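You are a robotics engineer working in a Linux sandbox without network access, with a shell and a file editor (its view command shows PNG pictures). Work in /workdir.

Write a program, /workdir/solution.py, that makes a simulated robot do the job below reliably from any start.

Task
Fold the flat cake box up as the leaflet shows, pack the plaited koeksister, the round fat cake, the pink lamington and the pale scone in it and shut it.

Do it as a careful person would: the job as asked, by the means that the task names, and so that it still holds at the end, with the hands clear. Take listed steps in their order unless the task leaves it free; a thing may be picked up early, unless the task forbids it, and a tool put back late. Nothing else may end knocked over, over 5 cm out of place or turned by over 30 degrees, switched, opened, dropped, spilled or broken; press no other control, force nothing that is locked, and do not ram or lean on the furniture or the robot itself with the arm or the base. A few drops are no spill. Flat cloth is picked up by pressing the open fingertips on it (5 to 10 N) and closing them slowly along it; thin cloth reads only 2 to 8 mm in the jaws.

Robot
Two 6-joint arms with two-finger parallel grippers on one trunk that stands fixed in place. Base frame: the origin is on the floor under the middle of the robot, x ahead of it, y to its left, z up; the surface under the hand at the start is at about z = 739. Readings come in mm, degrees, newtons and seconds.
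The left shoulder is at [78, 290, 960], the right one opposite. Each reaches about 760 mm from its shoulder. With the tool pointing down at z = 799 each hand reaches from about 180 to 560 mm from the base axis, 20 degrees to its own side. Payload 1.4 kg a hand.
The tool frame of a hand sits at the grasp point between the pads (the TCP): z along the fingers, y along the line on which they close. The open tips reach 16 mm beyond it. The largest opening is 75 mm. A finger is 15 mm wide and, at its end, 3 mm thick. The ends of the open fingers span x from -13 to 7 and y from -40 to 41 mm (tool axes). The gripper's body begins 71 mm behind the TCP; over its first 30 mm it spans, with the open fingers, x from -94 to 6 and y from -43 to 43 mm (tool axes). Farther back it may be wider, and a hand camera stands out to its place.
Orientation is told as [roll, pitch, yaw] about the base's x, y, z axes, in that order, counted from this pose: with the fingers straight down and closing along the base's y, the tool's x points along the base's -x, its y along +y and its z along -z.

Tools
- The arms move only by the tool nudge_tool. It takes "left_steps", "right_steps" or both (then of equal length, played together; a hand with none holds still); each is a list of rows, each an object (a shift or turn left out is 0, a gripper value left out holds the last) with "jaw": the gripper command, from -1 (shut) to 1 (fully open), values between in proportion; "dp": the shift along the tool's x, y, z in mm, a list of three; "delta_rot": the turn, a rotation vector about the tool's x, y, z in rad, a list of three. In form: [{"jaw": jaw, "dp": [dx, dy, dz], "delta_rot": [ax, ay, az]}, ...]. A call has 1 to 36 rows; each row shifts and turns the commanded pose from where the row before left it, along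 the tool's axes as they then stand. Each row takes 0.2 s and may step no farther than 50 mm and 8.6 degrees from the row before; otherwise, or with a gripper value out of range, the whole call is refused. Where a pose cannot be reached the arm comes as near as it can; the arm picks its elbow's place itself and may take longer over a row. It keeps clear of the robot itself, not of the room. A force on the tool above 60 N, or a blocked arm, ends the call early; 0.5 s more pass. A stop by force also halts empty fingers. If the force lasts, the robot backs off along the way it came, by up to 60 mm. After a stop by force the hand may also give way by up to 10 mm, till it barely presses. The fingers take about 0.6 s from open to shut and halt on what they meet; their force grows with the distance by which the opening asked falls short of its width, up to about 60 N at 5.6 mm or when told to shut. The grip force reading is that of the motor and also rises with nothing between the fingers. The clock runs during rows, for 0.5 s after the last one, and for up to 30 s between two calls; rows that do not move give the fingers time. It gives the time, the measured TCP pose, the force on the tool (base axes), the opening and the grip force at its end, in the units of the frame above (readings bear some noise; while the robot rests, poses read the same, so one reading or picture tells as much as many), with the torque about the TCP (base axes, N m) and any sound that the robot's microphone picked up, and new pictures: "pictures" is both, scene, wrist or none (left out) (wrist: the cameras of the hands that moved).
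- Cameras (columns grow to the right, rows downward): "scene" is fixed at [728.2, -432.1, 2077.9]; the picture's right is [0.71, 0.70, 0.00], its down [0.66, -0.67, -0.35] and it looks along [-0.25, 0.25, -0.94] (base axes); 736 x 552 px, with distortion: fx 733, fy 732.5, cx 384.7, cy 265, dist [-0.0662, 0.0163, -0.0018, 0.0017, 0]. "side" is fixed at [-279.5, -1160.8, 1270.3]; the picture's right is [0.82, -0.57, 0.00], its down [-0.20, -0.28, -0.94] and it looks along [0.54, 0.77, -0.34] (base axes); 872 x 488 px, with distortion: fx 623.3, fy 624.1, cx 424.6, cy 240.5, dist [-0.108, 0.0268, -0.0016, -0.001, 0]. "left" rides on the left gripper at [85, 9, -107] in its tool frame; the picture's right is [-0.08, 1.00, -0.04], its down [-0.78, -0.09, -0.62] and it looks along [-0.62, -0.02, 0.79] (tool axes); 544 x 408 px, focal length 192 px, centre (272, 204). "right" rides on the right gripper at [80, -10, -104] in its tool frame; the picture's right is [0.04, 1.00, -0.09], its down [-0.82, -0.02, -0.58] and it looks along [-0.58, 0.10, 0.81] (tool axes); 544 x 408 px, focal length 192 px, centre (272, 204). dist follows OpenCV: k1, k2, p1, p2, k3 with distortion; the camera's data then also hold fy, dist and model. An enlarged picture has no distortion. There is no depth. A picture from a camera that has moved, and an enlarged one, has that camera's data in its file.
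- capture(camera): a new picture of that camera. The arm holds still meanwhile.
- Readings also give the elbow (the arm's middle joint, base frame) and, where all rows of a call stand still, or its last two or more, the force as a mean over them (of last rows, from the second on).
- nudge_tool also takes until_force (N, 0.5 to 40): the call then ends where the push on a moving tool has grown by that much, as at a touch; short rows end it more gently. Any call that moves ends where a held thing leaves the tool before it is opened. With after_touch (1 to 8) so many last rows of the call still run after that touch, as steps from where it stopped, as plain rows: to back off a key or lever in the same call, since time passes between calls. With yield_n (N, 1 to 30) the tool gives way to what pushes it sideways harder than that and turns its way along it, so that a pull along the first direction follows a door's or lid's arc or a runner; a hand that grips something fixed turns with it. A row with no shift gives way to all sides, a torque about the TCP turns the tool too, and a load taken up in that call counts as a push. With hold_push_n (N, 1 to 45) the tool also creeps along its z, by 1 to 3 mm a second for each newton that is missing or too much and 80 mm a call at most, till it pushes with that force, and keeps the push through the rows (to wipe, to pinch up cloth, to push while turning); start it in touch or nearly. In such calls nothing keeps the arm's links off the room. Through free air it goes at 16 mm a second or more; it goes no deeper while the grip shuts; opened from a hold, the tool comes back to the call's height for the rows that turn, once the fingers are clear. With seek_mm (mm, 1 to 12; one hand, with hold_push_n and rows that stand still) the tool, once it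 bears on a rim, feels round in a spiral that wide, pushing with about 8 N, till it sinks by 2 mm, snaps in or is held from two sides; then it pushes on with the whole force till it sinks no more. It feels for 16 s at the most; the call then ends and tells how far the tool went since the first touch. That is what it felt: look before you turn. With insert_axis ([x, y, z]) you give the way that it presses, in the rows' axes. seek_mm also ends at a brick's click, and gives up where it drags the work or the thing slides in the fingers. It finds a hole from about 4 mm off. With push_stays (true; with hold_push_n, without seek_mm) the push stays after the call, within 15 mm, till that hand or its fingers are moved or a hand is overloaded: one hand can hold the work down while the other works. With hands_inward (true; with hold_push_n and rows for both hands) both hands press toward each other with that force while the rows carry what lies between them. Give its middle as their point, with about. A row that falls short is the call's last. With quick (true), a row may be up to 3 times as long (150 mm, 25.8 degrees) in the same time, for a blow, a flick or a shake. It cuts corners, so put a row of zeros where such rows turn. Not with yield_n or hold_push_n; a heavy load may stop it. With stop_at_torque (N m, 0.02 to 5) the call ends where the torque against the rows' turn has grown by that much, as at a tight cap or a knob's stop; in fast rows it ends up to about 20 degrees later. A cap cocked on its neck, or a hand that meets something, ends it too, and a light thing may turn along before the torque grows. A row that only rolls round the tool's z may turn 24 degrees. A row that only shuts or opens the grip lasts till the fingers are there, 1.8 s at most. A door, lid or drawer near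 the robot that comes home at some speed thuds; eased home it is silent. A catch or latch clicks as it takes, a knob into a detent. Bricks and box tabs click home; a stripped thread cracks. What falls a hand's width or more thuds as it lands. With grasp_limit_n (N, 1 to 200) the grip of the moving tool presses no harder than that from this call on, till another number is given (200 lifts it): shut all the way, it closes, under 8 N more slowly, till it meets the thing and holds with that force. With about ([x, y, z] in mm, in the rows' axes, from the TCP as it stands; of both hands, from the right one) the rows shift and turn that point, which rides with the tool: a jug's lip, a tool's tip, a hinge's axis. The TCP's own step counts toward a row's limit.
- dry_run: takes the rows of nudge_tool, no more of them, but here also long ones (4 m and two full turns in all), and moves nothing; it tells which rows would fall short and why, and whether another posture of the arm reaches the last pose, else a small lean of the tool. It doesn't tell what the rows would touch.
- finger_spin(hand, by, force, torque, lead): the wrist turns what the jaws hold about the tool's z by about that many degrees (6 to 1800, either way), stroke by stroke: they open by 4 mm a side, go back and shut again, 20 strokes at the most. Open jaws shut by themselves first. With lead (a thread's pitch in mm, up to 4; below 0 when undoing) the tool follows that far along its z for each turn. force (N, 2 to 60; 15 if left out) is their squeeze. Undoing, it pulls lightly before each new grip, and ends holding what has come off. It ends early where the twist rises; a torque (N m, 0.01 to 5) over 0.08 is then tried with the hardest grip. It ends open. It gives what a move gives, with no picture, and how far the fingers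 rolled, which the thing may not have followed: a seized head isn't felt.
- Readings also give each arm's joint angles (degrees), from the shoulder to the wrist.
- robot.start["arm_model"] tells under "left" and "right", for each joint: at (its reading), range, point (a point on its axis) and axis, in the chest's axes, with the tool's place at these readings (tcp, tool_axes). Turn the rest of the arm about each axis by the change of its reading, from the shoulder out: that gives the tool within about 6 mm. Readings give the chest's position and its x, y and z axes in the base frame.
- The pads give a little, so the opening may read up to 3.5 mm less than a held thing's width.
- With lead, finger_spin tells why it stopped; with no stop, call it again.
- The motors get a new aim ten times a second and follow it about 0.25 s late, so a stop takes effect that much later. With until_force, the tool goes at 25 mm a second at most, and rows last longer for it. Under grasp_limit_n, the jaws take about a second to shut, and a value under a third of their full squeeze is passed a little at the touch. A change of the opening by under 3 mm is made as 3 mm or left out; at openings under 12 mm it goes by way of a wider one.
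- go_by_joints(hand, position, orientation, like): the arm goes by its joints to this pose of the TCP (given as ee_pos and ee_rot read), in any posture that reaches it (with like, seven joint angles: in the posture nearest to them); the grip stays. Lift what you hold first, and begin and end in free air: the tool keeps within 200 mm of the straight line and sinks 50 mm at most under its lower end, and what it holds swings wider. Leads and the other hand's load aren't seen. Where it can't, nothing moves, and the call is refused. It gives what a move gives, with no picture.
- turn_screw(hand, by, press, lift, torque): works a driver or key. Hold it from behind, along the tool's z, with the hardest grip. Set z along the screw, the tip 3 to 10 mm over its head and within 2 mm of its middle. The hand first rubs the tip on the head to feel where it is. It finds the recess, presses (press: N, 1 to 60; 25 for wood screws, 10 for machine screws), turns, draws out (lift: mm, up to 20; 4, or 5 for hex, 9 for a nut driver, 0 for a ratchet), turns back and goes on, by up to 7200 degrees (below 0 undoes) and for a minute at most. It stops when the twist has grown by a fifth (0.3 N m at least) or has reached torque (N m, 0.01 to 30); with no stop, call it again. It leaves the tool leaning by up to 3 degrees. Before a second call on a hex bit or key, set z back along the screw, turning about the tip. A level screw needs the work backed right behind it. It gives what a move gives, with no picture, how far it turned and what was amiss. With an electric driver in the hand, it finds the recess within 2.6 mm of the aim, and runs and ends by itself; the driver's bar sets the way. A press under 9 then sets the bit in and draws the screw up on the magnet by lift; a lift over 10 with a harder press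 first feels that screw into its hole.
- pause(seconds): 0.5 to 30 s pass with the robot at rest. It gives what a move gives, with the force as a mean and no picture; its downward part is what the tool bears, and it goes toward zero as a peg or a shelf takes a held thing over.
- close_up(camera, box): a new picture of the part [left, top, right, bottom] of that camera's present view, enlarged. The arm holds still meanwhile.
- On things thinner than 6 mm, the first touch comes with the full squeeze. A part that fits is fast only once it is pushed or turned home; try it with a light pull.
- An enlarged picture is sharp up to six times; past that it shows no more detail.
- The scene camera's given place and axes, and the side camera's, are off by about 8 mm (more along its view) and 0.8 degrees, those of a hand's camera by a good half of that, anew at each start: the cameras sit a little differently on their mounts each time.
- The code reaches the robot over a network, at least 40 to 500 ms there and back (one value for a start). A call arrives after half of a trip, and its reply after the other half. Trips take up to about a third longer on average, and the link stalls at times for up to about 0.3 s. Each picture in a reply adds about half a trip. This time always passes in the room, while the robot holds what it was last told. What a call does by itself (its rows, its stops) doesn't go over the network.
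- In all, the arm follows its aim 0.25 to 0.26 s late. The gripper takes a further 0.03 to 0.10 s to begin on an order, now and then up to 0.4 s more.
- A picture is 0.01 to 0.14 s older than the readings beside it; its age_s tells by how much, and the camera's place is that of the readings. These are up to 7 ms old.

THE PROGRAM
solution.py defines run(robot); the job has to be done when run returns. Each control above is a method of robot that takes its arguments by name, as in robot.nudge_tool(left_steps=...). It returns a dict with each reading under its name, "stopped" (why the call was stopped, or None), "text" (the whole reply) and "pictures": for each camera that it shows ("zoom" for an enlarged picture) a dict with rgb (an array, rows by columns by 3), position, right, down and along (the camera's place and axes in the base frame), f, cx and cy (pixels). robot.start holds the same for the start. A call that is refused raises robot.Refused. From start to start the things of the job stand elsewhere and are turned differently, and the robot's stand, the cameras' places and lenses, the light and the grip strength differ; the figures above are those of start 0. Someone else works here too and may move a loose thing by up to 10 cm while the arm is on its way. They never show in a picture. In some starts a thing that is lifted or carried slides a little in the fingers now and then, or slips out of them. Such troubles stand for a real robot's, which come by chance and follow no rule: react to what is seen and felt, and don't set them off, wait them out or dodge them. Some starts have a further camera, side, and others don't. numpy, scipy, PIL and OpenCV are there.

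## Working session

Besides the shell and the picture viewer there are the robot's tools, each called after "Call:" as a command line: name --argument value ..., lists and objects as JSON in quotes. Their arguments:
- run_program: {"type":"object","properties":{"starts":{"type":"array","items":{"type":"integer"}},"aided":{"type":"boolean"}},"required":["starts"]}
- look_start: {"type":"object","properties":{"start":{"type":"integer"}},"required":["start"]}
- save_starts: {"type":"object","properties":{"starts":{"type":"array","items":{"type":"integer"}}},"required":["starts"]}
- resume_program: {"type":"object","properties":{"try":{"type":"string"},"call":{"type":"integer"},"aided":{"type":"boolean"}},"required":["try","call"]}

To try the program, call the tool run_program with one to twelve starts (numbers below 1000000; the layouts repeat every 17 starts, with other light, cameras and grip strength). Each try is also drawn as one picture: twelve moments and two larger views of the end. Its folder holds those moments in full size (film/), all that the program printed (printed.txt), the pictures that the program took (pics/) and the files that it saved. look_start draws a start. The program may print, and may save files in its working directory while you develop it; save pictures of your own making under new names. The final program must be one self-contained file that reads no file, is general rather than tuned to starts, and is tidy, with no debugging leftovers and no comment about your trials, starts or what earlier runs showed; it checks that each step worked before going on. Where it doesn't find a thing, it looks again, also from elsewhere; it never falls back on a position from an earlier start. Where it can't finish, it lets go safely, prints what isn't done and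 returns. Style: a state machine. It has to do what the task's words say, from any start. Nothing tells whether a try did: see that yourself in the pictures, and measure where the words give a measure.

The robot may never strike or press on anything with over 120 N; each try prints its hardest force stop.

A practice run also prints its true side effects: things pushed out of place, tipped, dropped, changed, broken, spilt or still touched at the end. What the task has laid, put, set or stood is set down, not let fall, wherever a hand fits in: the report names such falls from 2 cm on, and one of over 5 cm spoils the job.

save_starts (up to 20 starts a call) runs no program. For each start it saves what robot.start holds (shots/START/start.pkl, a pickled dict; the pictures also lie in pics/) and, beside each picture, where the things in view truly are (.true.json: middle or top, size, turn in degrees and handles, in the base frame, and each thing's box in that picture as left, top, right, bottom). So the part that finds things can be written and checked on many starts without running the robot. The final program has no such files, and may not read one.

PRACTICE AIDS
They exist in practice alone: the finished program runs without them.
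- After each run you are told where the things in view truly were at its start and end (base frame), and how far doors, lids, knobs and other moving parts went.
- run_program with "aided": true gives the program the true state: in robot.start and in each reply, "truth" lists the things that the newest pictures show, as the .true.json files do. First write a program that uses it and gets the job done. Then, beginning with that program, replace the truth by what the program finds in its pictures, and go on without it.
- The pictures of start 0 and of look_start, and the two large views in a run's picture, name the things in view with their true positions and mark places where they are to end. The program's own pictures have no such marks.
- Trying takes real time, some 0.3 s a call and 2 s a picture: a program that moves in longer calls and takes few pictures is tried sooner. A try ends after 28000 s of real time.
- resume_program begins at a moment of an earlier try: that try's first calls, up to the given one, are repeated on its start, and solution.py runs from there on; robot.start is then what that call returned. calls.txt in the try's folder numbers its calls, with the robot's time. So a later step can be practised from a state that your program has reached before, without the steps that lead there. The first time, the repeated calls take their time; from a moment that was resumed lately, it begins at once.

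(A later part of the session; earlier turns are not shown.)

```bash
cd /workdir; ls; ls dev; wc -l dev/k*.py; cat dev/mk.sh; cat dev/x5.py; cat dev/dbg.py; ls runs | tail -20; df -h . | tail -1
```

```text
__pycache__
dev
pics
runs
shots
solution.py
start0
a1.py
a2.py
b1.py
cakes.pkl
cal.pkl
dbg.py
dry.py
e8.py
ed.py
fake.py
feas.py
grips.py
k1_geom.py
k2_vision.py
k3_motion.py
k4_scene.py
k4_track.py
k5_fold.py
k6_cakes.py
k7_job.py
last.sh
lf.sh
lg.sh
ll.sh
looks.pkl
lr.sh
ls.sh
mk.sh
mkcakes.py
mkset.py
mont.py
off.py
old
pd.py
places.py
prys.py
res.py
seats.py
slides.py
sv.py
tc.py
tt.py
tv.py
x4.py
x5.py
x6.py
x7.py
   195 dev/k1_geom.py
   294 dev/k2_vision.py
   391 dev/k3_motion.py
   191 dev/k4_scene.py
   263 dev/k4_track.py
   423 dev/k5_fold.py
   230 dev/k6_cakes.py
   321 dev/k7_job.py
  2308 total
#!/bin/bash
# dev/mk.sh exp.py : build solution.py from library + debug hooks + experiment (defines main(robot))
cd /workdir; cat dev/k[0-9]*_*.py dev/dbg.py "$@" > solution.py; python3 -m py_compile solution.py
_track0=track
def track(box,views):
    prior=(box.pose.copy(),dict(box.folds));t=_tm.process_time();ok=_track0(box,views);q,T=box.__dict__.pop('last');s=f'see q{q:.2f} {_tm.process_time()-t:.0f}s'
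    L=_REC[-1]['look']=dict(prior=prior,views=[(v.pose,v.palette.card,v.palette.table) for v in views],locked=box.locked,got=(box.pose.copy(),dict(T.folds)))
    if _TRUTH:
        L.update(W=job.W,true=(job.W@true_box(),true_folds()),fresh=[_SHORT[k[14:]] for k,t in _TRUTH.items() if k[14:] in _SHORT and t.get('n',0)>_N[0]-len(views)-1])
        d=inv(L['true'][0])@box.pose;d=np.r_[d[:2,3],bearing(d[:,0])]
        if np.abs(d).max()>2.5: s+=f' POSE{d}'
        s+=''.join(f" ERR:{_AB[k]}={T.folds[k]:.0f}({L['true'][1][k]:.0f})" for k in L['fresh'] if abs(T.folds[k]-L['true'][1][k])>(15 if k in('top','inner') else 5))
    else: s+=f" @{box.pose[0,3]:.0f},{box.pose[1,3]:.0f},{bearing(box.pose[:,0]):.0f}"+''.join(f" {_AB[k]}={T.folds[k]:.0f}" for k in _AB if abs(T.folds[k]-_SHOWN.get(k,0))>3);_SHOWN.update(T.folds)
    log(s);return ok
_turn0=Job.take_turn
def _turn(self,state,troubles):
    n=state.__name__;job.count[n]=job.count.get(n,0)+1
    s,t=_turn0(self,state,troubles);job.next=s and s.__name__
    if n=='look_over' and _TRUTH: job.W=job.box.pose@inv(true_box());log('W',apply(job.W,true_box()[:3,3])-true_box()[:3,3],bearing(job.W[:,0]))
    mark(n if job.next!=n else f'{n}{job.count[n]}')
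    if n==STOP and job.next!=n: raise SystemError('stop')
    return s,t
Job.take_turn=_turn
def main(robot):
    global job
    if _STATE: job.look_over=getattr(job,job.next);job.__dict__.setdefault('misses',0)
    else: job=Job(robot)
    job.count={};job.work()
STOP=None

import pickle as _pk, io as _io, base64 as _b64, zlib as _zl, time as _tm
np.set_printoptions(suppress=True, linewidth=200, precision=1)
_LOG=[];_REC=[];_TRUTH={};_MARKS={};_N=[0];_CAMS={};_STATE=_STATES=_CASE=None
def log(*a):
    t=' '.join(f'{x:.1f}' if isinstance(x,float) else str(x) for x in a)
    if t.startswith('  ') and _LOG: _LOG[-1]+=t[1:]
    else: _LOG.append(t)
def flush():
    open('log.txt','w').write('\n'.join(_LOG)+'\n');_pk.dump(_REC,open('rec.pkl','wb'));_pk.dump(_MARKS,open('marks.pkl','wb'))
_SHORT={'front wall':'front','wall top':'top','inner wall':'inner','back wall':'back','lid':'lid','lid flap':'flap','right side':'near side','left side':'far side','right front ear':'near front ear','left front ear':'far front ear','right back ear':'near back ear','left back ear':'far back ear','right lid wing':'near wing','left lid wing':'far wing'}
_AB={'near side':'nS','far side':'fS','near front ear':'nFE','far front ear':'fFE','near back ear':'nBE','far back ear':'fBE','front':'F','top':'T','inner':'I','back':'B','lid':'L','near wing':'nW','far wing':'fW','flap':'Fl'}
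_call0=Rig.call
def true_box():
    b=_TRUTH['flat cake box'];return pose(turn(Z,b['yaw']-180),np.array(b['centre'])-[0,0,1.5])
def true_folds():
    f={v:_TRUTH['flat cake box '+k]['now'] for k,v in _SHORT.items() if 'flat cake box '+k in _TRUTH}
    if 'lid' in f and _TRUTH['flat cake box lid'].get('n',0)>_TRUTH.get('flat cake box back wall',{}).get('n',-1):
        p=apply(inv(true_box()),_TRUTH['flat cake box lid']['centre']);a=f['lid']
        f['back']=round(np.degrees(np.arctan2(p[2]-1.5,-81.5-p[1])-np.arctan2(76*sind(a),51.2+76*cosd(a))),1)
    return f
_SHOWN={}
def _call(self,tool,**kw):
    r=_call0(self,tool,**kw);_N[0]+=1
    tr={t['name']:dict(t,n=_N[0]) for t in (r.get('truth') or [])};_TRUTH.update(tr)
    _REC.append(dict(n=_N[0],t=r.get('t'),tool=tool,kw={k:v for k,v in kw.items() if 'steps' not in k},truth=dict(_TRUTH),fresh=list(tr),text=r['text'],arms={s:dict(q=a.q,aim=a.aim,lead=a.lead,pose=a.pose,mount=a.mount,force=a.force,width=a.width,errors=a.errors) for s,a in self.arms.items()}))
    if tool not in('capture','close_up'):
        s=f"#{_N[0]} t{r['t']:.0f}"
        B=getattr(globals().get('job'),'W',np.eye(4))@true_box() if 'flat cake box' in _TRUTH else job.box.pose if getattr(globals().get('job'),'box',None) else np.eye(4)
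        for h,a in self.arms.items():
            if h+'_steps' not in kw and a.grip>2 and a.width>3: s+=f" ({h[0]} w{a.width:.0f} g{a.grip:.0f})"
            if h+'_steps' in kw or kw.get('hand')==h: s+=f" {h[0]}{apply(inv(B)@a.pose,TIP).round().astype(int)} F{(a.force@B[:3,:3]).round().astype(int)} w{a.width:.0f}"+(f" g{a.grip:.0f}" if a.grip>1 else '')
        if 'flat cake box' in tr:
            b=tr['flat cake box'];u=f" |{b['centre'][0]:.0f},{b['centre'][1]:.0f} y{wrap(b['yaw']-180):.0f}"+(f" TILT{b['tilt']}" if b.get('tilt') else '')
            if _SHOWN.get('box')!=u: s+=u;_SHOWN['box']=u
        for k,v in true_folds().items():
            if abs(v-_SHOWN.get(k,0))>0.9: s+=f" {_AB[k]}{v:.0f}";_SHOWN[k]=v
        if r['stopped']: s+=' STOP:'+str(r['stopped'])[:60]
        for l in r['text'].split('\n'):
            if 'sound' in l or 'heard' in l or 'short' in l: s+=' !'+l[:80]
        log(' '.join(s.split()).replace('[ ','['))
    return r
Rig.call=_call
def mark(label):
    class P(_pk.Pickler):
        def persistent_id(s,o):
            if o is job.rig.robot: return ('robot',)
            if o is job.rig.reply: return ('reply',)
            if isinstance(o,type) and o.__module__==__name__: return ('class',o.__name__)
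            if isinstance(o,np.ndarray) and o.ndim==3 and o.size>100000: return ('zeros',o.shape)
    f=_io.BytesIO();P(f).dump((job,_TRUTH,_CAMS,_N[0]));_MARKS[label]=(_N[0],_b64.b64encode(_zl.compress(f.getvalue())).decode());log('==',label,_N[0],'cpu',_tm.process_time(),__import__('resource').getrusage(0).ru_maxrss>>10);flush()
def restore(robot):
    global job
    class U(_pk.Unpickler):
        def persistent_load(s,p): return robot if p[0]=='robot' else robot.start if p[0]=='reply' else globals()[p[1]] if p[0]=='class' else np.zeros(p[1],np.float32)
    job,t,c,_N[0]=U(_io.BytesIO(_zl.decompress(_b64.b64decode(_STATE)))).load();_TRUTH.update(t);_CAMS.update(c)
    for a in job.rig.arms.values():
        if 'left_ee_pos' in robot.start: a.note(robot.start)
def snap(cam='side',at=(0,0,30),size=420):
    v=_CAMS[cam];p=apply(true_box() if _TRUTH else job.box.pose,at);c=v.project(p);h=size/2*v.focal[0]/np.linalg.norm(p-v.pose[:3,3]);S=np.array(v.rgb.shape[1::-1]);d=h*S/S[0]
    c=np.clip(c,d,S-d);return job.rig.look(cam,np.r_[c-d,c+d])
def run(robot):
    import traceback
    global _STATE,_CASE
    if _STATES: now=robot.pause(seconds=0.5)['t'];_CASE,_STATE=_STATES[min(_STATES,key=lambda t:abs(t-now))]
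    try:
        if _STATE: restore(robot);_N[0]+=1;log('CASE',_CASE)
        else: _CAMS.update({k:View(v) for k,v in robot.start['pictures'].items()})
        _TRUTH.update({t['name']:t for t in (robot.start.get('truth') or [])})
        main(robot)
    except Exception: log(traceback.format_exc());print(traceback.format_exc()[-300:])
    finally:
        try: mark('end')
        finally: flush()
075_start104
075_start106
075_start107
075_start108
075_start109
075_start110
075_start112
075_start114
075_start118
075_start55555
076_start102
076_start104
076_start105
076_start106
076_start108
076_start110
076_start111
076_start112
076_start113
076_start115
/dev/vda        252G  6.4G   75G   8% /
```

```bash
cd /workdir; cat dev/k6_cakes.py
```

```text
# ---------------------------------------------------------------- the cakes

# Length, width and height; the lamington may also stand on a narrow face.
CAKE_SIZES = {"round cake": ((48, 48, 26), (54, 54, 29)), "koeksister": ((86, 30, 21),),
              "lamington": ((48, 42, 27), (44, 39, 26), (41, 27, 46), (46, 27, 41))}
# The seats leave room along the walls for the lid's wings and flap.
CAKE_SEATS = (("round cake", (35, -38, 0)), ("round cake", (-35, -38, 0)), ("lamington", (37, 25, 0)), ("koeksister", (-30, 21, -45)))
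PAD = np.array([-4.0, 0.0, 8.0])
SOFT_GRIP = 3.0


class Cake(namedtuple("Cake", "kind pose size")):
    """A cake's frame lies under its middle, with x along its length."""

    @property
    def width(self):
        """What it may measure between the jaws."""
        return self.size[0] - 1 if self.kind == "lamington" else max(self.size[1], 51 * (self.kind == "round cake"))

    @property
    def standing(self):
        return self.size[2] > self.size[1]

    def surface(self):
        around = np.array([heading(angle)[:2] for angle in range(0, 360, 15)])
        squareness, rings = {"round cake": (2, ((0, 0.85), (0.3, 1), (0.6, 0.95), (0.85, 0.7), (1, 0.3))),
                             "lamington": (9, ((0, 1), (0.9, 1), (1, 0.9))),
                             "koeksister": (2.6, ((0, 0.7), (0.5, 1), (1, 0.7)))}[self.kind]
        around = around / np.linalg.norm(around, squareness, axis=1, keepdims=True) / 2
        return apply(self.pose, np.concatenate([lifted(around * width, z) for z, width in rings]) * self.size)

    def block(self):
        return Block(shifted(self.pose, self.size[2] / 2 * Z), np.multiply(self.size, (0.44, 0.44, 0.5) if self.kind == "round cake" else 0.5))


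def hull(points):
    return cv2.convexHull(points[:, :2].astype(np.float32))[:, 0]


def cake_colour(rgb, palette, pink, among, count):
    """From 0 to 1, by how much each pixel is pinker, or else redder, than card; so many among the given pixels show cake."""
    red, blue = np.moveaxis(rgb[..., ::2] + 6 - (rgb[..., 1:2] + 6) * np.exp(palette.card), -1, 0)
    excess = (red + 0.6 * pink * blue) * (pink == (chroma(rgb)[..., 1] > palette.card[1] + 0.15))
    full = max([4.0, 0.12 * np.median(rgb[rgb[..., 1] > 0, 1]), *np.sort(excess[among])[-count:][:1]])
    return np.clip((excess / full - 0.15) / 0.35, 0, 1).astype(np.float32)


def find_cakes(view, kinds, floor, low, high, blocks):
    """Those of the cakes that show between two corners of the table, beside the blocks."""
    plan, eye = Plan(view, floor + 14, low, high, 1.5), view.pose[:3, 3]
    free = plan.shown.astype(np.uint8)
    for block in blocks:
        corners = cast(apply(block.pose, list(itertools.product((-1, 1), repeat=3)) * (block.half + 1)), eye, floor + 14)
        cv2.fillPoly(free, [cv2.convexHull(((corners - plan.points[0, 0]) / plan.cell)[:, 1::-1].round().astype(np.int32))], 0)

    def match(kind, outline, angles):
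        shown = colours[kind == "lamington"]
        return plan.match(shown * free, (1 - shown) * free, [hull(outline)], angles, (30, 7))[::-1]

    def refit(cake):
        """How well a cake's outline fits as it would show from the eye, the cake where it fits best, and that outline."""
        outline = cast(cake.surface(), eye, floor + 14) - cake.pose[:3, 3]
        score, where = match(cake.kind, outline, [0])
        return score, cake._replace(pose=pose(cake.pose[:3, :3], (*where[:2, 3], floor))), hull(1.06 * outline + where[:3, 3])

    cakes, kinds = [], list(kinds)
    angles = {kind: range(0, 180, 180 if kind == "round cake" else 5) for kind in kinds}
    while kinds:
        colours = [cake_colour(plan.rgb, view.palette, pink, free > 0, 400) for pink in (False, True)]
        _, where, kind = max(((*match(kind, Cake(kind, pose(), CAKE_SIZES[kind][0]).surface(), angles[kind]), kind)
                              for kind in set(kinds)), key=lambda found: found[0])
        score, cake, outline = max((refit(Cake(kind, pose(turn(Z, angle), (*where[:2, 3], floor)), size))
                                    for size in CAKE_SIZES[kind] for angle in angles[kind]), key=lambda found: found[0])
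        log('  ',kind[0],np.r_[cake.pose[:2,3],cake.size[2]].round().astype(int),score*10)
        if score < 0.42:
            break
        kinds.remove(kind)
        free[within(outline, plan.points.reshape(-1, 3)).reshape(free.shape)] = 0
        cakes.append(cake)
    return cakes


def cake_shift(view, cake, blocks):
    """How far from its supposed place a cake shows, as far as the blocks don't hide it, or None where it isn't close by."""
    surface = cake.surface()
    rim = surface[cv2.convexHull(view.project(surface).astype(np.float32), returnPoints=False).ravel()]
    rim = np.concatenate([np.linspace(a, b, int(np.linalg.norm(a - b) / 3) + 1, False) for a, b in zip(rim, np.roll(rim, 1, 0))])
    middle = rim.mean(0)
    near = cv2.fillPoly(np.zeros(view.rgb.shape[:2], np.uint8), [view.project(1.5 * rim - middle / 2).astype(np.int32)], 1) > 0
    colour = cake_colour(cv2.GaussianBlur(view.rgb, (0, 0), 1.0), view.palette, cake.kind == "lamington", near, near.sum() // 7)
    shown = np.array([block_gap(beads(view.pose[:3, 3], point, 0, 3)[:-4], blocks) > 4 for point in rim])
    if shown.mean() < 0.5:
        return np.zeros(3)

    def contrast(shift):
        inner, outer = (view.project(middle + shift + np.multiply.outer(scales, rim[shown] - middle))
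                        for scales in ((0.6, 0.8, 0.92), (1.08, 1.2)))
        return view.sample(inner, colour).mean() - view.sample(outer, colour).mean()

    best = max((np.array([x, y, 0.0]) for x, y in itertools.product(range(-18, 19, 2), repeat=2)), key=contrast)
    log('  shift',best,contrast(best)*10)
    return best if contrast(best) > 0.3 and np.linalg.norm(best) < 15 else None


def tray_seats(tray, z):
    """Places along the tray on which the left hand may lay a cake, the nearest first."""
    ways = sorted((apply(tray, along * X) - ARM_FOOT["left"] for along in range(-100, 101, 40)), key=np.linalg.norm)
    return [pose(turn(Z, bearing(way) + angle), (*(ARM_FOOT["left"] + way)[:2], z + TRAY_FLOOR))
            for way, angle in itertools.product(ways, (90, 20, -20))]


class Packer:
    """The moves that pack cakes."""

    def __init__(self, rig, room):
        self.rig, self.room = rig, room

    def worth(self, arm, steps, without=()):
        """How well the arm can take these steps, its fingers keeping clear of cakes and walls too; below 0 it can't."""
        ease = self.room.ease(arm, steps, without)
        if ease < 0:
            return -np.inf
        fingers = hand_balls(steps[0].opening, arm.mount)[:2 * len(FINGER_BALLS)]
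        room = block_gap(np.c_[apply(steps[0].pose, fingers[:, :3]), fingers[:, 3]], self.room.blocks(("tray", "bottom", *without)))
        return 10 + min(ease, 10) + 2 * min(room, 5)

    @staticmethod
    def aloft(arm, hold):
        """Where the arm lifts a cake to from a hold, high enough to pass over the box's walls."""
        return Step(shifted(hold.pose, 70 * Z + 12 * unit((ARM_FOOT[arm.side] - hold.pose[:3, 3]) * (1, 1, 0))))

    def holds(self, arm, cake, spare, pitches=(5, 15, 25, 34)):
        """For each pitch and roll of the hand, the worth of its best hold on a cake, and that hold."""
        along, home = bearing(cake.pose[:, 0]), bearing(ARM_FOOT[arm.side] - cake.pose[:3, 3])
        backs = {"round cake": home + np.arange(-60, 61, 20), "koeksister": along + np.array([0, 180]),
                 "lamington": along + np.arange(90, 450, 180 if cake.standing else 90)}[cake.kind]
        best = {}
        rolls = (-22, -11, 0, 11, 22) if cake.kind == "lamington" else (-12, -6, 0, 6, 12)
        for pitch, roll, back in itertools.product(pitches, rolls, backs):
            opening = min(FULL_OPENING, cake.width + spare + abs(roll) / 4)
            T = placed(attitude(back, pitch, roll), cake.pose[:3, 3] + 0.45 * cake.size[2] * Z, PAD)
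            step = above(Step(T, opening), max(0, cake.pose[2, 3] + 3 - apply(T, tip_corners(opening))[:, 2].min()))
            stretch = max(0, 56 - arm.joints(step)[0][2])
            worth = (self.worth(arm, [step, above(step, 50), self.aloft(arm, step)])
                     - abs(roll) / 4 - abs(pitch - 20) / 10 - stretch / 3)
            if stretch < 14 and worth > best.get((pitch, roll), (0, None))[0]:
                best[pitch, roll] = (worth, step)
        return best

    def plan(self, arm, cake, seat):
        """The holds in which the arm takes a cake and sets it down on a seat, or None. A standing cake is tipped over on the way."""
        surface = cake._replace(pose=seat).surface()
        if block_gap(np.c_[surface, np.full(len(surface), 25 * cake.standing)], self.room.blocks(("tray", *PANELS))) < -5:
            return None
        takes = self.holds(arm, cake, 20)
        puts = takes and self.holds(arm, cake._replace(pose=seat), *((20, (-28, -16)) if cake.standing else (9,)))
        pairs = [(takes[a][0] + puts[b][0] - tilt / 2, takes[a][1], above(puts[b][1], cake.size[0] / 3 * sind(tilt) + 3 * cake.standing))
                 for a, b in itertools.product(takes, puts)
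                 for tilt in [np.hypot(*np.subtract(a, b) - (65 * cake.standing, 0))] if tilt < 23]
        log('plan',cake.kind,len(takes),len(puts),max([p[0] for p in pairs],default=0.0))
        return max(pairs, key=lambda pair: pair[0])[1:] if pairs else None

    def carry(self, arm, cake, take, put):
        """Look at a cake again from just above it, take it softly, and set it down; if that fails, put it back."""
        self.room.go(arm, above(take, 45), rest=1, grasp_limit_n=FULL_GRIP)
        shift = cake_shift(self.rig.look(arm.side), cake, self.room.blocks(("tray", "bottom")))
        if shift is None:
            raise Trouble("the %s isn't where it was" % cake.kind)
        take = Step(shifted(take.pose, 0.6 * shift), take.opening)
        self.rig.move(arm, [above(take, 25), take], 12)
        sink = abs(take.pose[2, 1]) * (take.opening - cake.width - 6) / 2
        self.rig.move(arm, [above(take, -sink)._replace(opening=cake.width + 11)], 2)
        self.grip_softly(arm, cake)
        try:
            self.rig.move(arm, [above(take, 4), above(take, 12), above(take, 50), self.aloft(arm, take)], 10, 0)
            self.bring(arm, cake, put)
        except Trouble:
            if not arm.opening:
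                self.check_hold(arm, cake)
                self.rig.move(arm, [self.aloft(arm, min(take, put, key=lambda hold: gap(arm.pose, hold.pose)[0]))], 10)
                self.bring(arm, cake, take)
            raise

    @staticmethod
    def check_hold(arm, cake):
        if arm.width < cake.width / 2:
            raise Trouble("the %s isn't in the fingers" % cake.kind)

    def grip_softly(self, arm, cake):
        """Shut the jaws on a cake with a force that doesn't dent it; where they barely hold it, shut them anew."""
        self.rig.move(arm, [], opening=0, rest=11, grasp_limit_n=SOFT_GRIP)
        if arm.grip < SOFT_GRIP / 3:
            self.rig.move(arm, [], opening=arm.width + 8, rest=3)
            self.rig.move(arm, [], opening=0, rest=14)
        self.check_hold(arm, cake)

    def bring(self, arm, cake, hold):
        """Take a lifted cake to a place, and set it down there."""
        self.check_hold(arm, cake)
        self.room.go(arm, self.aloft(arm, hold), 24)
        self.check_hold(arm, cake)
        self.rig.move(arm, [above(hold, 50), above(hold, 12), hold], 10, 0)
        self.rig.move(arm, [hold] * 4 + [above(hold, 50), self.aloft(arm, hold)], 12, min(FULL_OPENING, arm.width + 13))

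    def shift_tray(self, arm, to):
        """Take the tray by its rim and slide it to a pose."""
        tray = self.room.fixtures["tray"]
        ways = []
        for point, normal in zip(*outline_samples(rectangle(2 * tray.half[:2] - 12), 38)):
            for back, pitch, roll, opening in itertools.product((90, -90), (0, 15, 30), (-20, -10, 0, 10, 20), (24, 44)):
                T = placed(attitude(bearing(normal) + back, pitch, roll), (*point, TRAY_FLOOR + pitch / 12))
                way = [Step(blend(tray.pose, to, s) @ T, opening) for s in (0, 0.5, 1)]
                lever = cross(apply(tray.pose, T[:3, 3]) - tray.pose[:3, 3], unit(to[:3, 3] - tray.pose[:3, 3]))[2]
                worth = self.worth(arm, way[::2] + [above(step, 45) for step in way[::2]])
                ways.append((worth - abs(lever) / 12 - pitch / 8 + opening * (0.15 - abs(roll) / 100), way))
        worth, way = max(ways, key=lambda pair: pair[0])
        log('tray',worth,way[0].pose[:3,3],way[0].pose[:3,2]*10)
        if worth < -10:
            raise Trouble("the %s hand can't get at the tray" % arm.side)
        self.room.go(arm, above(way[0], 45), grasp_limit_n=FULL_GRIP)
        self.rig.move(arm, [way[0], way[0]._replace(force=-1.5 * Z)], 12)
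        self.rig.move(arm, [], opening=0, rest=5, grasp_limit_n=20)
        if arm.width < 1.5:
            raise Trouble("the tray's rim isn't in the fingers")
        self.rig.move(arm, way[1:], 8, 0, rest=2)
        self.rig.move(arm, [Step(arm.pose)], opening=0)
        self.rig.move(arm, [Step(arm.pose)] * 3 + [above(Step(arm.pose), 45)], 12, 24)
        self.room.fixtures["tray"] = tray._replace(pose=to)
```

```bash
cd /workdir; cat dev/k7_job.py; cat dev/b1.py; cat dev/grips.py; cat dev/res.py
```

```text
# ---------------------------------------------------------------- the job

FOLDING_PLACE, PACKING_PLACE = (412.0, -240.0, 0.0), (402.0, -135.0, -2.0)
# Where a hand can't get at a crease, the box is slid to these changes of its place in turn.
PLACE_CHANGES = ((0, 0, 0), (12, 0, 3), (-14, 0, 0), (25, -35, 0), (-10, 35, -3))
# For each state: how many turns it may take, and what isn't done if the job ends there.
STATES = {"look_over": (4, "finding the box, the tray and the leaflet"), "learn_right": (5, "sighting the right arm"),
          "learn_left": (5, "sighting the left arm"), "fold_sides": (32, "standing the sides up"),
          "fold_ears": (18, "turning the ears in"), "fold_front": (32, "locking the front wall"),
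          "fold_wings": (26, "folding the lid's wings"), "raise_back": (14, "folding the flap and raising the back wall"),
          "pack": (20, "packing the cakes"), "put_tray_back": (6, "putting the tray back"), "shut": (7, "shutting the lid"),
          "check_lid": (10, "seating the lid")}


class Job:
    """The state machine. Each state is a method that does one step, checks it, and gives the next state."""

    def __init__(self, robot):
        self.rig = Rig(robot)
        self.left, self.right = self.rig.left, self.rig.right
        self.box = Box(shifted(slid(FOLDING_PLACE), TABLE_Z * Z))
        self.folds = self.box.folds
        self.room = Room(self.rig, self.box)
        self.hands, self.packer = Hands(self.rig, self.room, self.box), Packer(self.rig, self.room)
        self.corner = self.tray_home = None
        self.places, self.slides, self.misses, self.carried = {}, 0, 0, 0

    def work(self):
        """Go through the states; after trouble, let go, look again and take the same state anew."""
        state, turns, troubles = self.look_over, Counter(), 0
        while state and turns[state] < STATES[state.__name__][0] and troubles < 5:
            turns[state] += 1
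            state, troubles = self.take_turn(state, troubles)
        with contextlib.suppress(Trouble):
            self.let_go()
            self.stand_aside(self.box.points())
        if state:
            undone = list(STATES.values())[list(STATES).index(state.__name__):]
            print("Not done:", "; ".join(what for _, what in undone))
        else:
            print("The box is folded, packed and shut.")

    def take_turn(self, state, troubles):
        """Gives the next state, and how many turns in a row have ended in trouble."""
        try:
            if troubles:
                self.let_go()
                if self.left.sightings:
                    self.see_box()
            following = state()
        except Trouble as trouble:
            print("Trouble in %s: %s" % (STATES[state.__name__][1], trouble))
            log('TROUBLE',trouble)
            self.misses += isinstance(trouble, OutOfReach)
            return state, troubles + 1
        if following != state:
            self.misses = 0
        return following, 0

    def let_go(self):
        for arm in (self.left, self.right):
            self.room.let_go(arm)
            self.rig.settle(arm)

    # ---- looking

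    def stand_aside(self, points, arms=None):
        for arm in arms or (self.right, self.left):
            step = self.room.lookout(arm, points)
            if np.abs(arm.aim_at(step) - arm.aim).max() > 8:
                self.room.go(arm, step, grasp_limit_n=FULL_GRIP)

    def see_blank(self):
        """Find the flat blank anew; tells whether it lies as it was thought to."""
        self.stand_aside(self.box.points())
        view = self.rig.look("scene", self.box.points(110))
        camera = fit_camera_to_blank(view, inv(search_blank(view, self.box.pose[2, 3])[0]) @ view.pose, level=True)
        if camera is None:
            raise Trouble("the flat box isn't to be seen")
        before, self.box.pose = self.box.pose, view.pose @ inv(camera)
        log('blank',self.box.pose[:3,3],bearing(self.box.pose[:,0]))
        return np.less(gap(before, self.box.pose), (1.5, 0.5)).all()

    def see_box(self, arms=None):
        """See where the box is and how it is folded; where it isn't found, or not all of it, look again."""
        arms, margin = arms or (self.right, self.left), 40
        for _ in range(4):
            self.stand_aside(self.box.points(margin - 40), arms)
            views = [self.rig.look(name, self.box.points(margin)) for name in ("scene", *(arm.side for arm in arms))]
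            before, found = self.box.points(), track(self.box, views)
            if found and margin == 40 and np.abs(self.box.points() - before).max() < 50:
                return
            margin = 40 if found else 200
        raise Trouble("the box isn't to be seen")

    def see_cakes(self):
        """Find the tray and the cakes anew; where the scene camera misses a cake, the hands' cameras look too."""
        z, fixtures = self.box.pose[2, 3], self.room.fixtures
        around = np.concatenate([apply(fixtures["tray"].pose, lifted(outline_samples(rectangle(TRAY_SIZE + more), 50)[0], 20))
                                 for more in (-90, 0, 200)] + [apply(self.box.pose, lifted(outline_samples(rectangle(140), 30)[0], 20))])
        self.stand_aside(around)
        cakes, kinds = [], [kind for kind, _ in CAKE_SEATS]
        for name in ("scene", *SIDES):
            view = self.rig.look(name, around + 60 * unit(around - around.mean(0)))
            if name == "scene":
                fixtures["tray"] = find_tray(view, self.corner, fixtures["tray"])
            blocks = self.room.blocks(("bottom", "tray", "wall", *range(len(CAKE_SEATS)))) + [cake.block() for cake in cakes]
            for cake in find_cakes(view, kinds, z + CARD, around.min(0) - 100, around.max(0) + 100, blocks):
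                cakes.append(cake)
                kinds.remove(cake.kind)
            if not kinds:
                break
        else:
            raise Trouble("the %s isn't to be seen" % kinds[0])
        for k, cake in enumerate(cakes):
            on_tray = (np.abs(apply(inv(fixtures["tray"].pose), cake.pose[:3, 3])) < fixtures["tray"].half).all()
            cake.pose[2, 3] = z + (TRAY_FLOOR if on_tray else CARD)
            fixtures[k] = cake.block()
        return cakes

    # ---- states

    def look_over(self):
        self.stand_aside(np.array(list(itertools.product(range(270, 700, 70), range(-560, 400, 80), [TABLE_Z]))))
        scene, whole = self.rig.cameras["scene"], self.rig.look("scene")
        self.box.pose = search_blank(whole, TABLE_Z)[0]
        view = self.rig.look("scene", self.box.points(45))
        camera = fit_camera_to_blank(view, inv(self.box.pose) @ view.pose)
        if camera is None:
            raise Trouble("the flat box isn't to be seen")
        seen = view.pose @ inv(camera)
        self.box.pose = pose(turn(Z, bearing(seen[:, 0])), (*seen[:2, 3], (2 * TABLE_Z + seen[2, 3]) / 3))
        whole.pose = scene.pose = self.box.pose @ camera
        whole.palette = scene.palette = Palette.of_blank(view, camera)
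        self.corner, self.room.fixtures = find_fixtures(whole, self.box.pose[2, 3])
        return self.learn_right

    def learn(self, arm, count):
        """Have an arm see the blank from so many places; what it saw while the blank was moved doesn't count."""
        kept = list(arm.sightings)
        survey(self.room, arm, np.r_[FOLDING_PLACE[:2], self.box.pose[2, 3]], count - len(kept))
        if not self.see_blank():
            arm.sightings = kept
            fit_arm(arm)
        return len(arm.sightings) >= 0.7 * count

    def learn_right(self):
        return self.learn_left if self.learn(self.right, 12) else self.learn_right

    def learn_left(self):
        return self.fold_sides if self.learn(self.left, 10) else self.learn_left

    def put_in_place(self, liked):
        """Slide the box to a place near the liked one, if it has a wall to be held by or is hard to get at; tells whether it was slid."""
        walls = [name for name in WALLS if self.folds[name] > 53]
        wanted = tuple(np.add(liked, PLACE_CHANGES[self.misses % len(PLACE_CHANGES)]))
        cramped = self.misses and wanted not in self.places
        if wanted not in self.places:
            pried = (-137, 0) if liked == FOLDING_PLACE else (-124.5, -220)
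            self.places = {wanted: Place(self.box, self.room.fixtures, self.corner,
                                         np.r_[apply(self.right.foot, (*wanted[:2], TABLE_Z))[:2], wanted[2]], pried)}
        place = self.places[wanted]
        self.slides = self.slides + 1 if (cramped or walls and not place.suits(self.box.pose)) and self.slides < 2 else 0
        if not self.slides:
            return False
        log('place',place.pose[:3,3],bearing(place.pose[:,0]))
        if walls:
            first_that_works(walls + ["front"] * bool(self.folds["lid"] > 25), lambda name: self.hands.slide(self.right, name, place.pose))
        else:
            self.hands.drag(self.right, place.pose)
        self.see_box()
        return True

    def stand_up(self, names):
        """Take the panel that is furthest on one step toward standing upright; tells whether all stand."""
        def step(name):
            if self.folds[name] < 53:
                self.hands.pry(self.right, name)
            else:
                self.hands.flatten(self.right, name, 170, 6)

        names = sorted((name for name in names if self.folds[name] < 90), key=lambda name: -round(self.folds[name] / 10))
        if names:
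            first_that_works(names, step)
            self.see_box()
        return not names

    def fold_sides(self):
        done = not self.put_in_place(FOLDING_PLACE) and self.stand_up(WALLS)
        return self.fold_ears if done else self.fold_sides

    def fold_ears(self):
        ears = [name for name in EARS if self.folds[name] < 83]
        if not ears:
            return self.fold_front
        if not self.put_in_place(FOLDING_PLACE):
            self.hands.swing_ear(self.right, ears[0], 158, 6)
            self.see_box()
        return self.fold_ears

    def fold_front(self):
        self.box.locked = self.rig.clicks > 0 and self.folds["front"] > 80 and self.folds["top"] + self.folds["inner"] > 165
        if self.box.locked:
            return self.fold_wings
        if self.put_in_place(FOLDING_PLACE if self.folds["front"] < 42 else PACKING_PLACE):
            return self.fold_front
        if self.folds["front"] < 8 and self.hands.slope("top") < 24:
            self.hands.pry(self.right, "top", 88)
        elif self.folds["front"] < 8 and self.hands.slope("top") < 62:
            self.hands.crease_inner(self.right)
        elif self.folds["front"] < 42:
            self.hands.pry(self.right, "front")
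        else:
            self.hands.roll_in(self.left, self.right, lambda: self.see_box([self.right]))
        self.see_box()
        return self.fold_front

    def fold_wings(self):
        done = not self.put_in_place(PACKING_PLACE) and self.stand_up(WINGS)
        return self.raise_back if done else self.fold_wings

    def raise_back(self):
        if self.folds["back"] > 18:
            return self.pack
        if self.put_in_place(PACKING_PLACE):
            return self.raise_back
        if self.folds["flap"] < 38:
            self.hands.pry(self.right, "flap", 100)
        else:
            out = self.hands.pin(self.left, (-10, 20), itertools.product((150, 180), (20, 28, 36)))
            self.hands.raise_lid(self.right)
            self.rig.move(self.left, out, 15)
        self.see_box()
        return self.raise_back

    def is_seated(self, cake, seat):
        """Whether a cake lies on a seat; unless several were already put right, also out of the way of the wings and the flap."""
        x, y, _ = apply(inv(self.box.pose), cake.surface()).T
        return gap(cake.pose, seat)[0] < 20 and not cake.standing and (np.abs(x).max() < 73 and y.max() < 65 or self.carried > 6)

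    def pack(self):
        loose = dict(enumerate(self.see_cakes()))
        tray, seats = self.room.fixtures["tray"].pose, []
        for kind, place in CAKE_SEATS:
            seat = self.box.pose @ shifted(slid(place), CARD * Z)
            on_it = [k for k, cake in loose.items() if cake.kind == kind and self.is_seated(cake, seat)]
            if on_it:
                del loose[on_it[0]]
            else:
                seats.append((kind, seat))
        strays = [k for k, cake in loose.items() if (np.abs(apply(inv(self.box.pose), cake.pose[:3, 3])) < EAR_Y).all()]
        moves = [(k, seat) for (kind, seat), k in itertools.product(seats, loose) if loose[k].kind == kind and not loose[k].standing]
        moves += [(k, seat) for k in loose if loose[k].standing for seat in tray_seats(tray, self.box.pose[2, 3])]
        if moves:
            self.room.go(self.right, self.room.lookout(self.right, self.box.points(), LOOKOUT_BEARINGS["right"][:3]))
        for arm, (k, seat) in itertools.product((self.left, self.right), sorted(moves, key=lambda move: move[0] not in strays)):
            block = self.room.fixtures.pop(k)
            holds = self.packer.plan(arm, loose[k], seat)
            if holds:
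                self.carried += 1
                self.packer.carry(arm, loose[k], *holds)
                self.see_box()
                return self.pack
            self.room.fixtures[k] = block
        if len(strays) == len(loose) and not (self.tray_home is None and any(cake.standing for cake in loose.values())):
            return self.put_tray_back
        self.tray_home = tray if self.tray_home is None else self.tray_home
        self.packer.shift_tray(self.left, shifted(tray, 70 * unit((ARM_FOOT["left"] - tray[:3, 3]) * (1, 1, 0))))
        return self.pack

    def put_tray_back(self):
        tray = self.room.fixtures["tray"].pose
        if self.tray_home is not None:
            home = min((self.tray_home, self.tray_home @ slid((0, 0, 180))), key=lambda T: gap(T, tray)[1])
            if np.greater(gap(tray, home), (20, 10)).any():
                self.packer.shift_tray(self.left, home)
                self.see_cakes()
                return self.put_tray_back
        self.see_box()
        return self.shut

    def shut(self):
        if self.put_in_place(PACKING_PLACE):
            return self.shut
        hands, left, right = self.hands, self.left, self.right
        out = hands.pin_front(left)
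        stance = hands.lower_lid(right)
        self.rig.move(left, out, 12)
        self.see_box([left])
        stance.frame = hands.crease_frame("back")
        out = hands.tuck_flap(left, np.clip(stance.place(right, OUTER)[0], -2, 12))
        try:
            hands.roll_lid(right, stance, (74, 79, 82))
        finally:
            self.rig.guide(left, out, 60)
        hands.press_home(right, stance, 82)
        self.see_box()
        return self.check_lid

    def check_lid(self):
        """The lid springs open unless its wings and flap are inside the box."""
        slope = 180 - self.folds["back"] - self.folds["lid"]
        if slope > 18:
            return self.shut
        if slope > 3 or self.folds["back"] < 84:
            self.hands.press_again(self.right)
            self.see_box()
            return self.check_lid
        return None


def first_that_works(names, step):
    """Take the step for the first of the names at which the hand can get."""
    for name in names[:-1]:
        try:
            return step(name)
        except OutOfReach:
            continue
    return step(names[-1])
OUT=[]
def trial(arm,cake,take):
    rig=job.rig;s=''
    for L in (1,1,2,2,2,3,3,2,1):
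        rig.move(arm,[],opening=cake.size[1]+9,rest=4)
        rows=[arm.row(arm.aim,0) for _ in range(12)];r=rig.call('nudge_tool',left_steps=rows,grasp_limit_n=L)
        s+=f" L{L}:{arm.width:.1f}/{arm.grip:.1f}"+('!' if r['stopped'] else '')
        if r['stopped']: arm.halt()
        rig.wait(1);s+=f",{arm.width:.1f}/{arm.grip:.1f}"
    return s
def main(robot):
    global job
    job=Job(robot);job.look_over();job.W=job.box.pose@inv(true_box());job.learn(job.left,8);arm=job.left;rig=job.rig;P=job.packer
    cakes=job.see_cakes();mark('ready')
    for k,cake in enumerate(cakes):
        block=job.room.fixtures.pop(k);H=P.holds(arm,cake,20)
        if H:
            take=max(H.values(),key=lambda h:h[0])[1]
            job.room.go(arm,above(take,45),rest=1,grasp_limit_n=FULL_GRIP);rig.move(arm,[above(take,25),take],12)
            t=min((t for n,t in _TRUTH.items() if 'box' not in n and 'tray' not in n and 'centre' in t),key=lambda t:np.linalg.norm(apply(job.W,t['centre'])-take.pose[:3,3]))
            dy=wrap(2*(t['yaw']-bearing(arm.pose[:,1])))/2
            OUT.append(f"{t['name']} {t['size']} dy{dy:.0f}"+trial(arm,cake,take))
            rig.move(arm,[take]*4+[above(take,60)],12,take.opening)
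        job.room.fixtures[k]=block
    print('\n'.join(OUT))
"""where the cake's middle lay in the tool frame (minus PAD) at each soft grip: grips.py RUN..."""
exec(open('/workdir/dev/off.py').read())
def world(d,R):
    """W from the logged first blank pose"""
    l=[l for l in open(d+'/log.txt') if l.startswith('blank')][-1];v=list(map(float,re.findall(r'-?\d+\.?\d*',l)))
    n=max(r['n'] for r in R[:90] if r['tool']=='close_up' and r['kw']['camera']=='scene' and not any(abs(t.get('now',0))>1 for t in r['truth'].values()) and r['n']<min(x['n'] for x in R if x['kw'].get('grasp_limit_n',200)<100))
    return pose(turn(Z,v[3]),v[:3])@inv(tbox([r for r in R if r['n']==n][0]['truth']['flat cake box']))
CK=['plaited koeksister','round fat cake','pink lamington','pale scone']
if __name__=='__main__':
 for run in sys.argv[1:]:
  for d in sorted(glob.glob(f'/workdir/runs/{run}_start*')):
    if not os.path.exists(d+'/rec.pkl'): continue
    R=pickle.load(open(d+'/rec.pkl','rb'));W=world(d,R);out=[]
    for i,r in enumerate(R):
        if r['kw'].get('grasp_limit_n')==3:
            h=min(SIDES,key=lambda h:r['arms'][h]['width']);a=r['arms'][h]
            k,p=min(((k,apply(inv(a['pose'])@W,r['truth'][k]['centre'])-PAD) for k in CK),key=lambda x:np.linalg.norm(x[1]))
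            dz=(W@np.r_[r['truth'][k]['centre'],1])[:3]-apply(a['pose'],PAD);f=unit(a['pose'][:3,0]*(1,1,0))
            w=[x['arms'][h]['width'] for x in R[i:i+4]]
            out.append(f"{k.split()[1][0]} {dz@f:+.0f},{dz[2]:+.0f} w{w[0]:.0f} g{float(re.search(h+'_grasp_force: (.*)',r['text'])[1]):.0f}"+(f' LOST{[round(x) for x in w]}' if min(w)<15 else ''))
    print(d[14:],' | '.join(out))
#!/usr/bin/env python3
# dev/res.py RUN:START label [RUN:START label ...] : append the states at these marks to solution.py (chosen by the start's time)
import sys,glob,pickle,os
S={}
for r,l in zip(sys.argv[1::2],sys.argv[2::2]):
    d=sorted(glob.glob('/workdir/runs/'+r.replace(':','_start')+'*'))[0];n,s=pickle.load(open(d+'/marks.pkl','rb'))[l]
    t=[x['t'] for x in pickle.load(open(d+'/rec.pkl','rb')) if x['n']<=n and x['t']][-1];S[t]=(r+' '+l,s);print(os.path.basename(d),n,t)
open('/workdir/solution.py','a').write(f'\n_STATES={S!r}\n')
```

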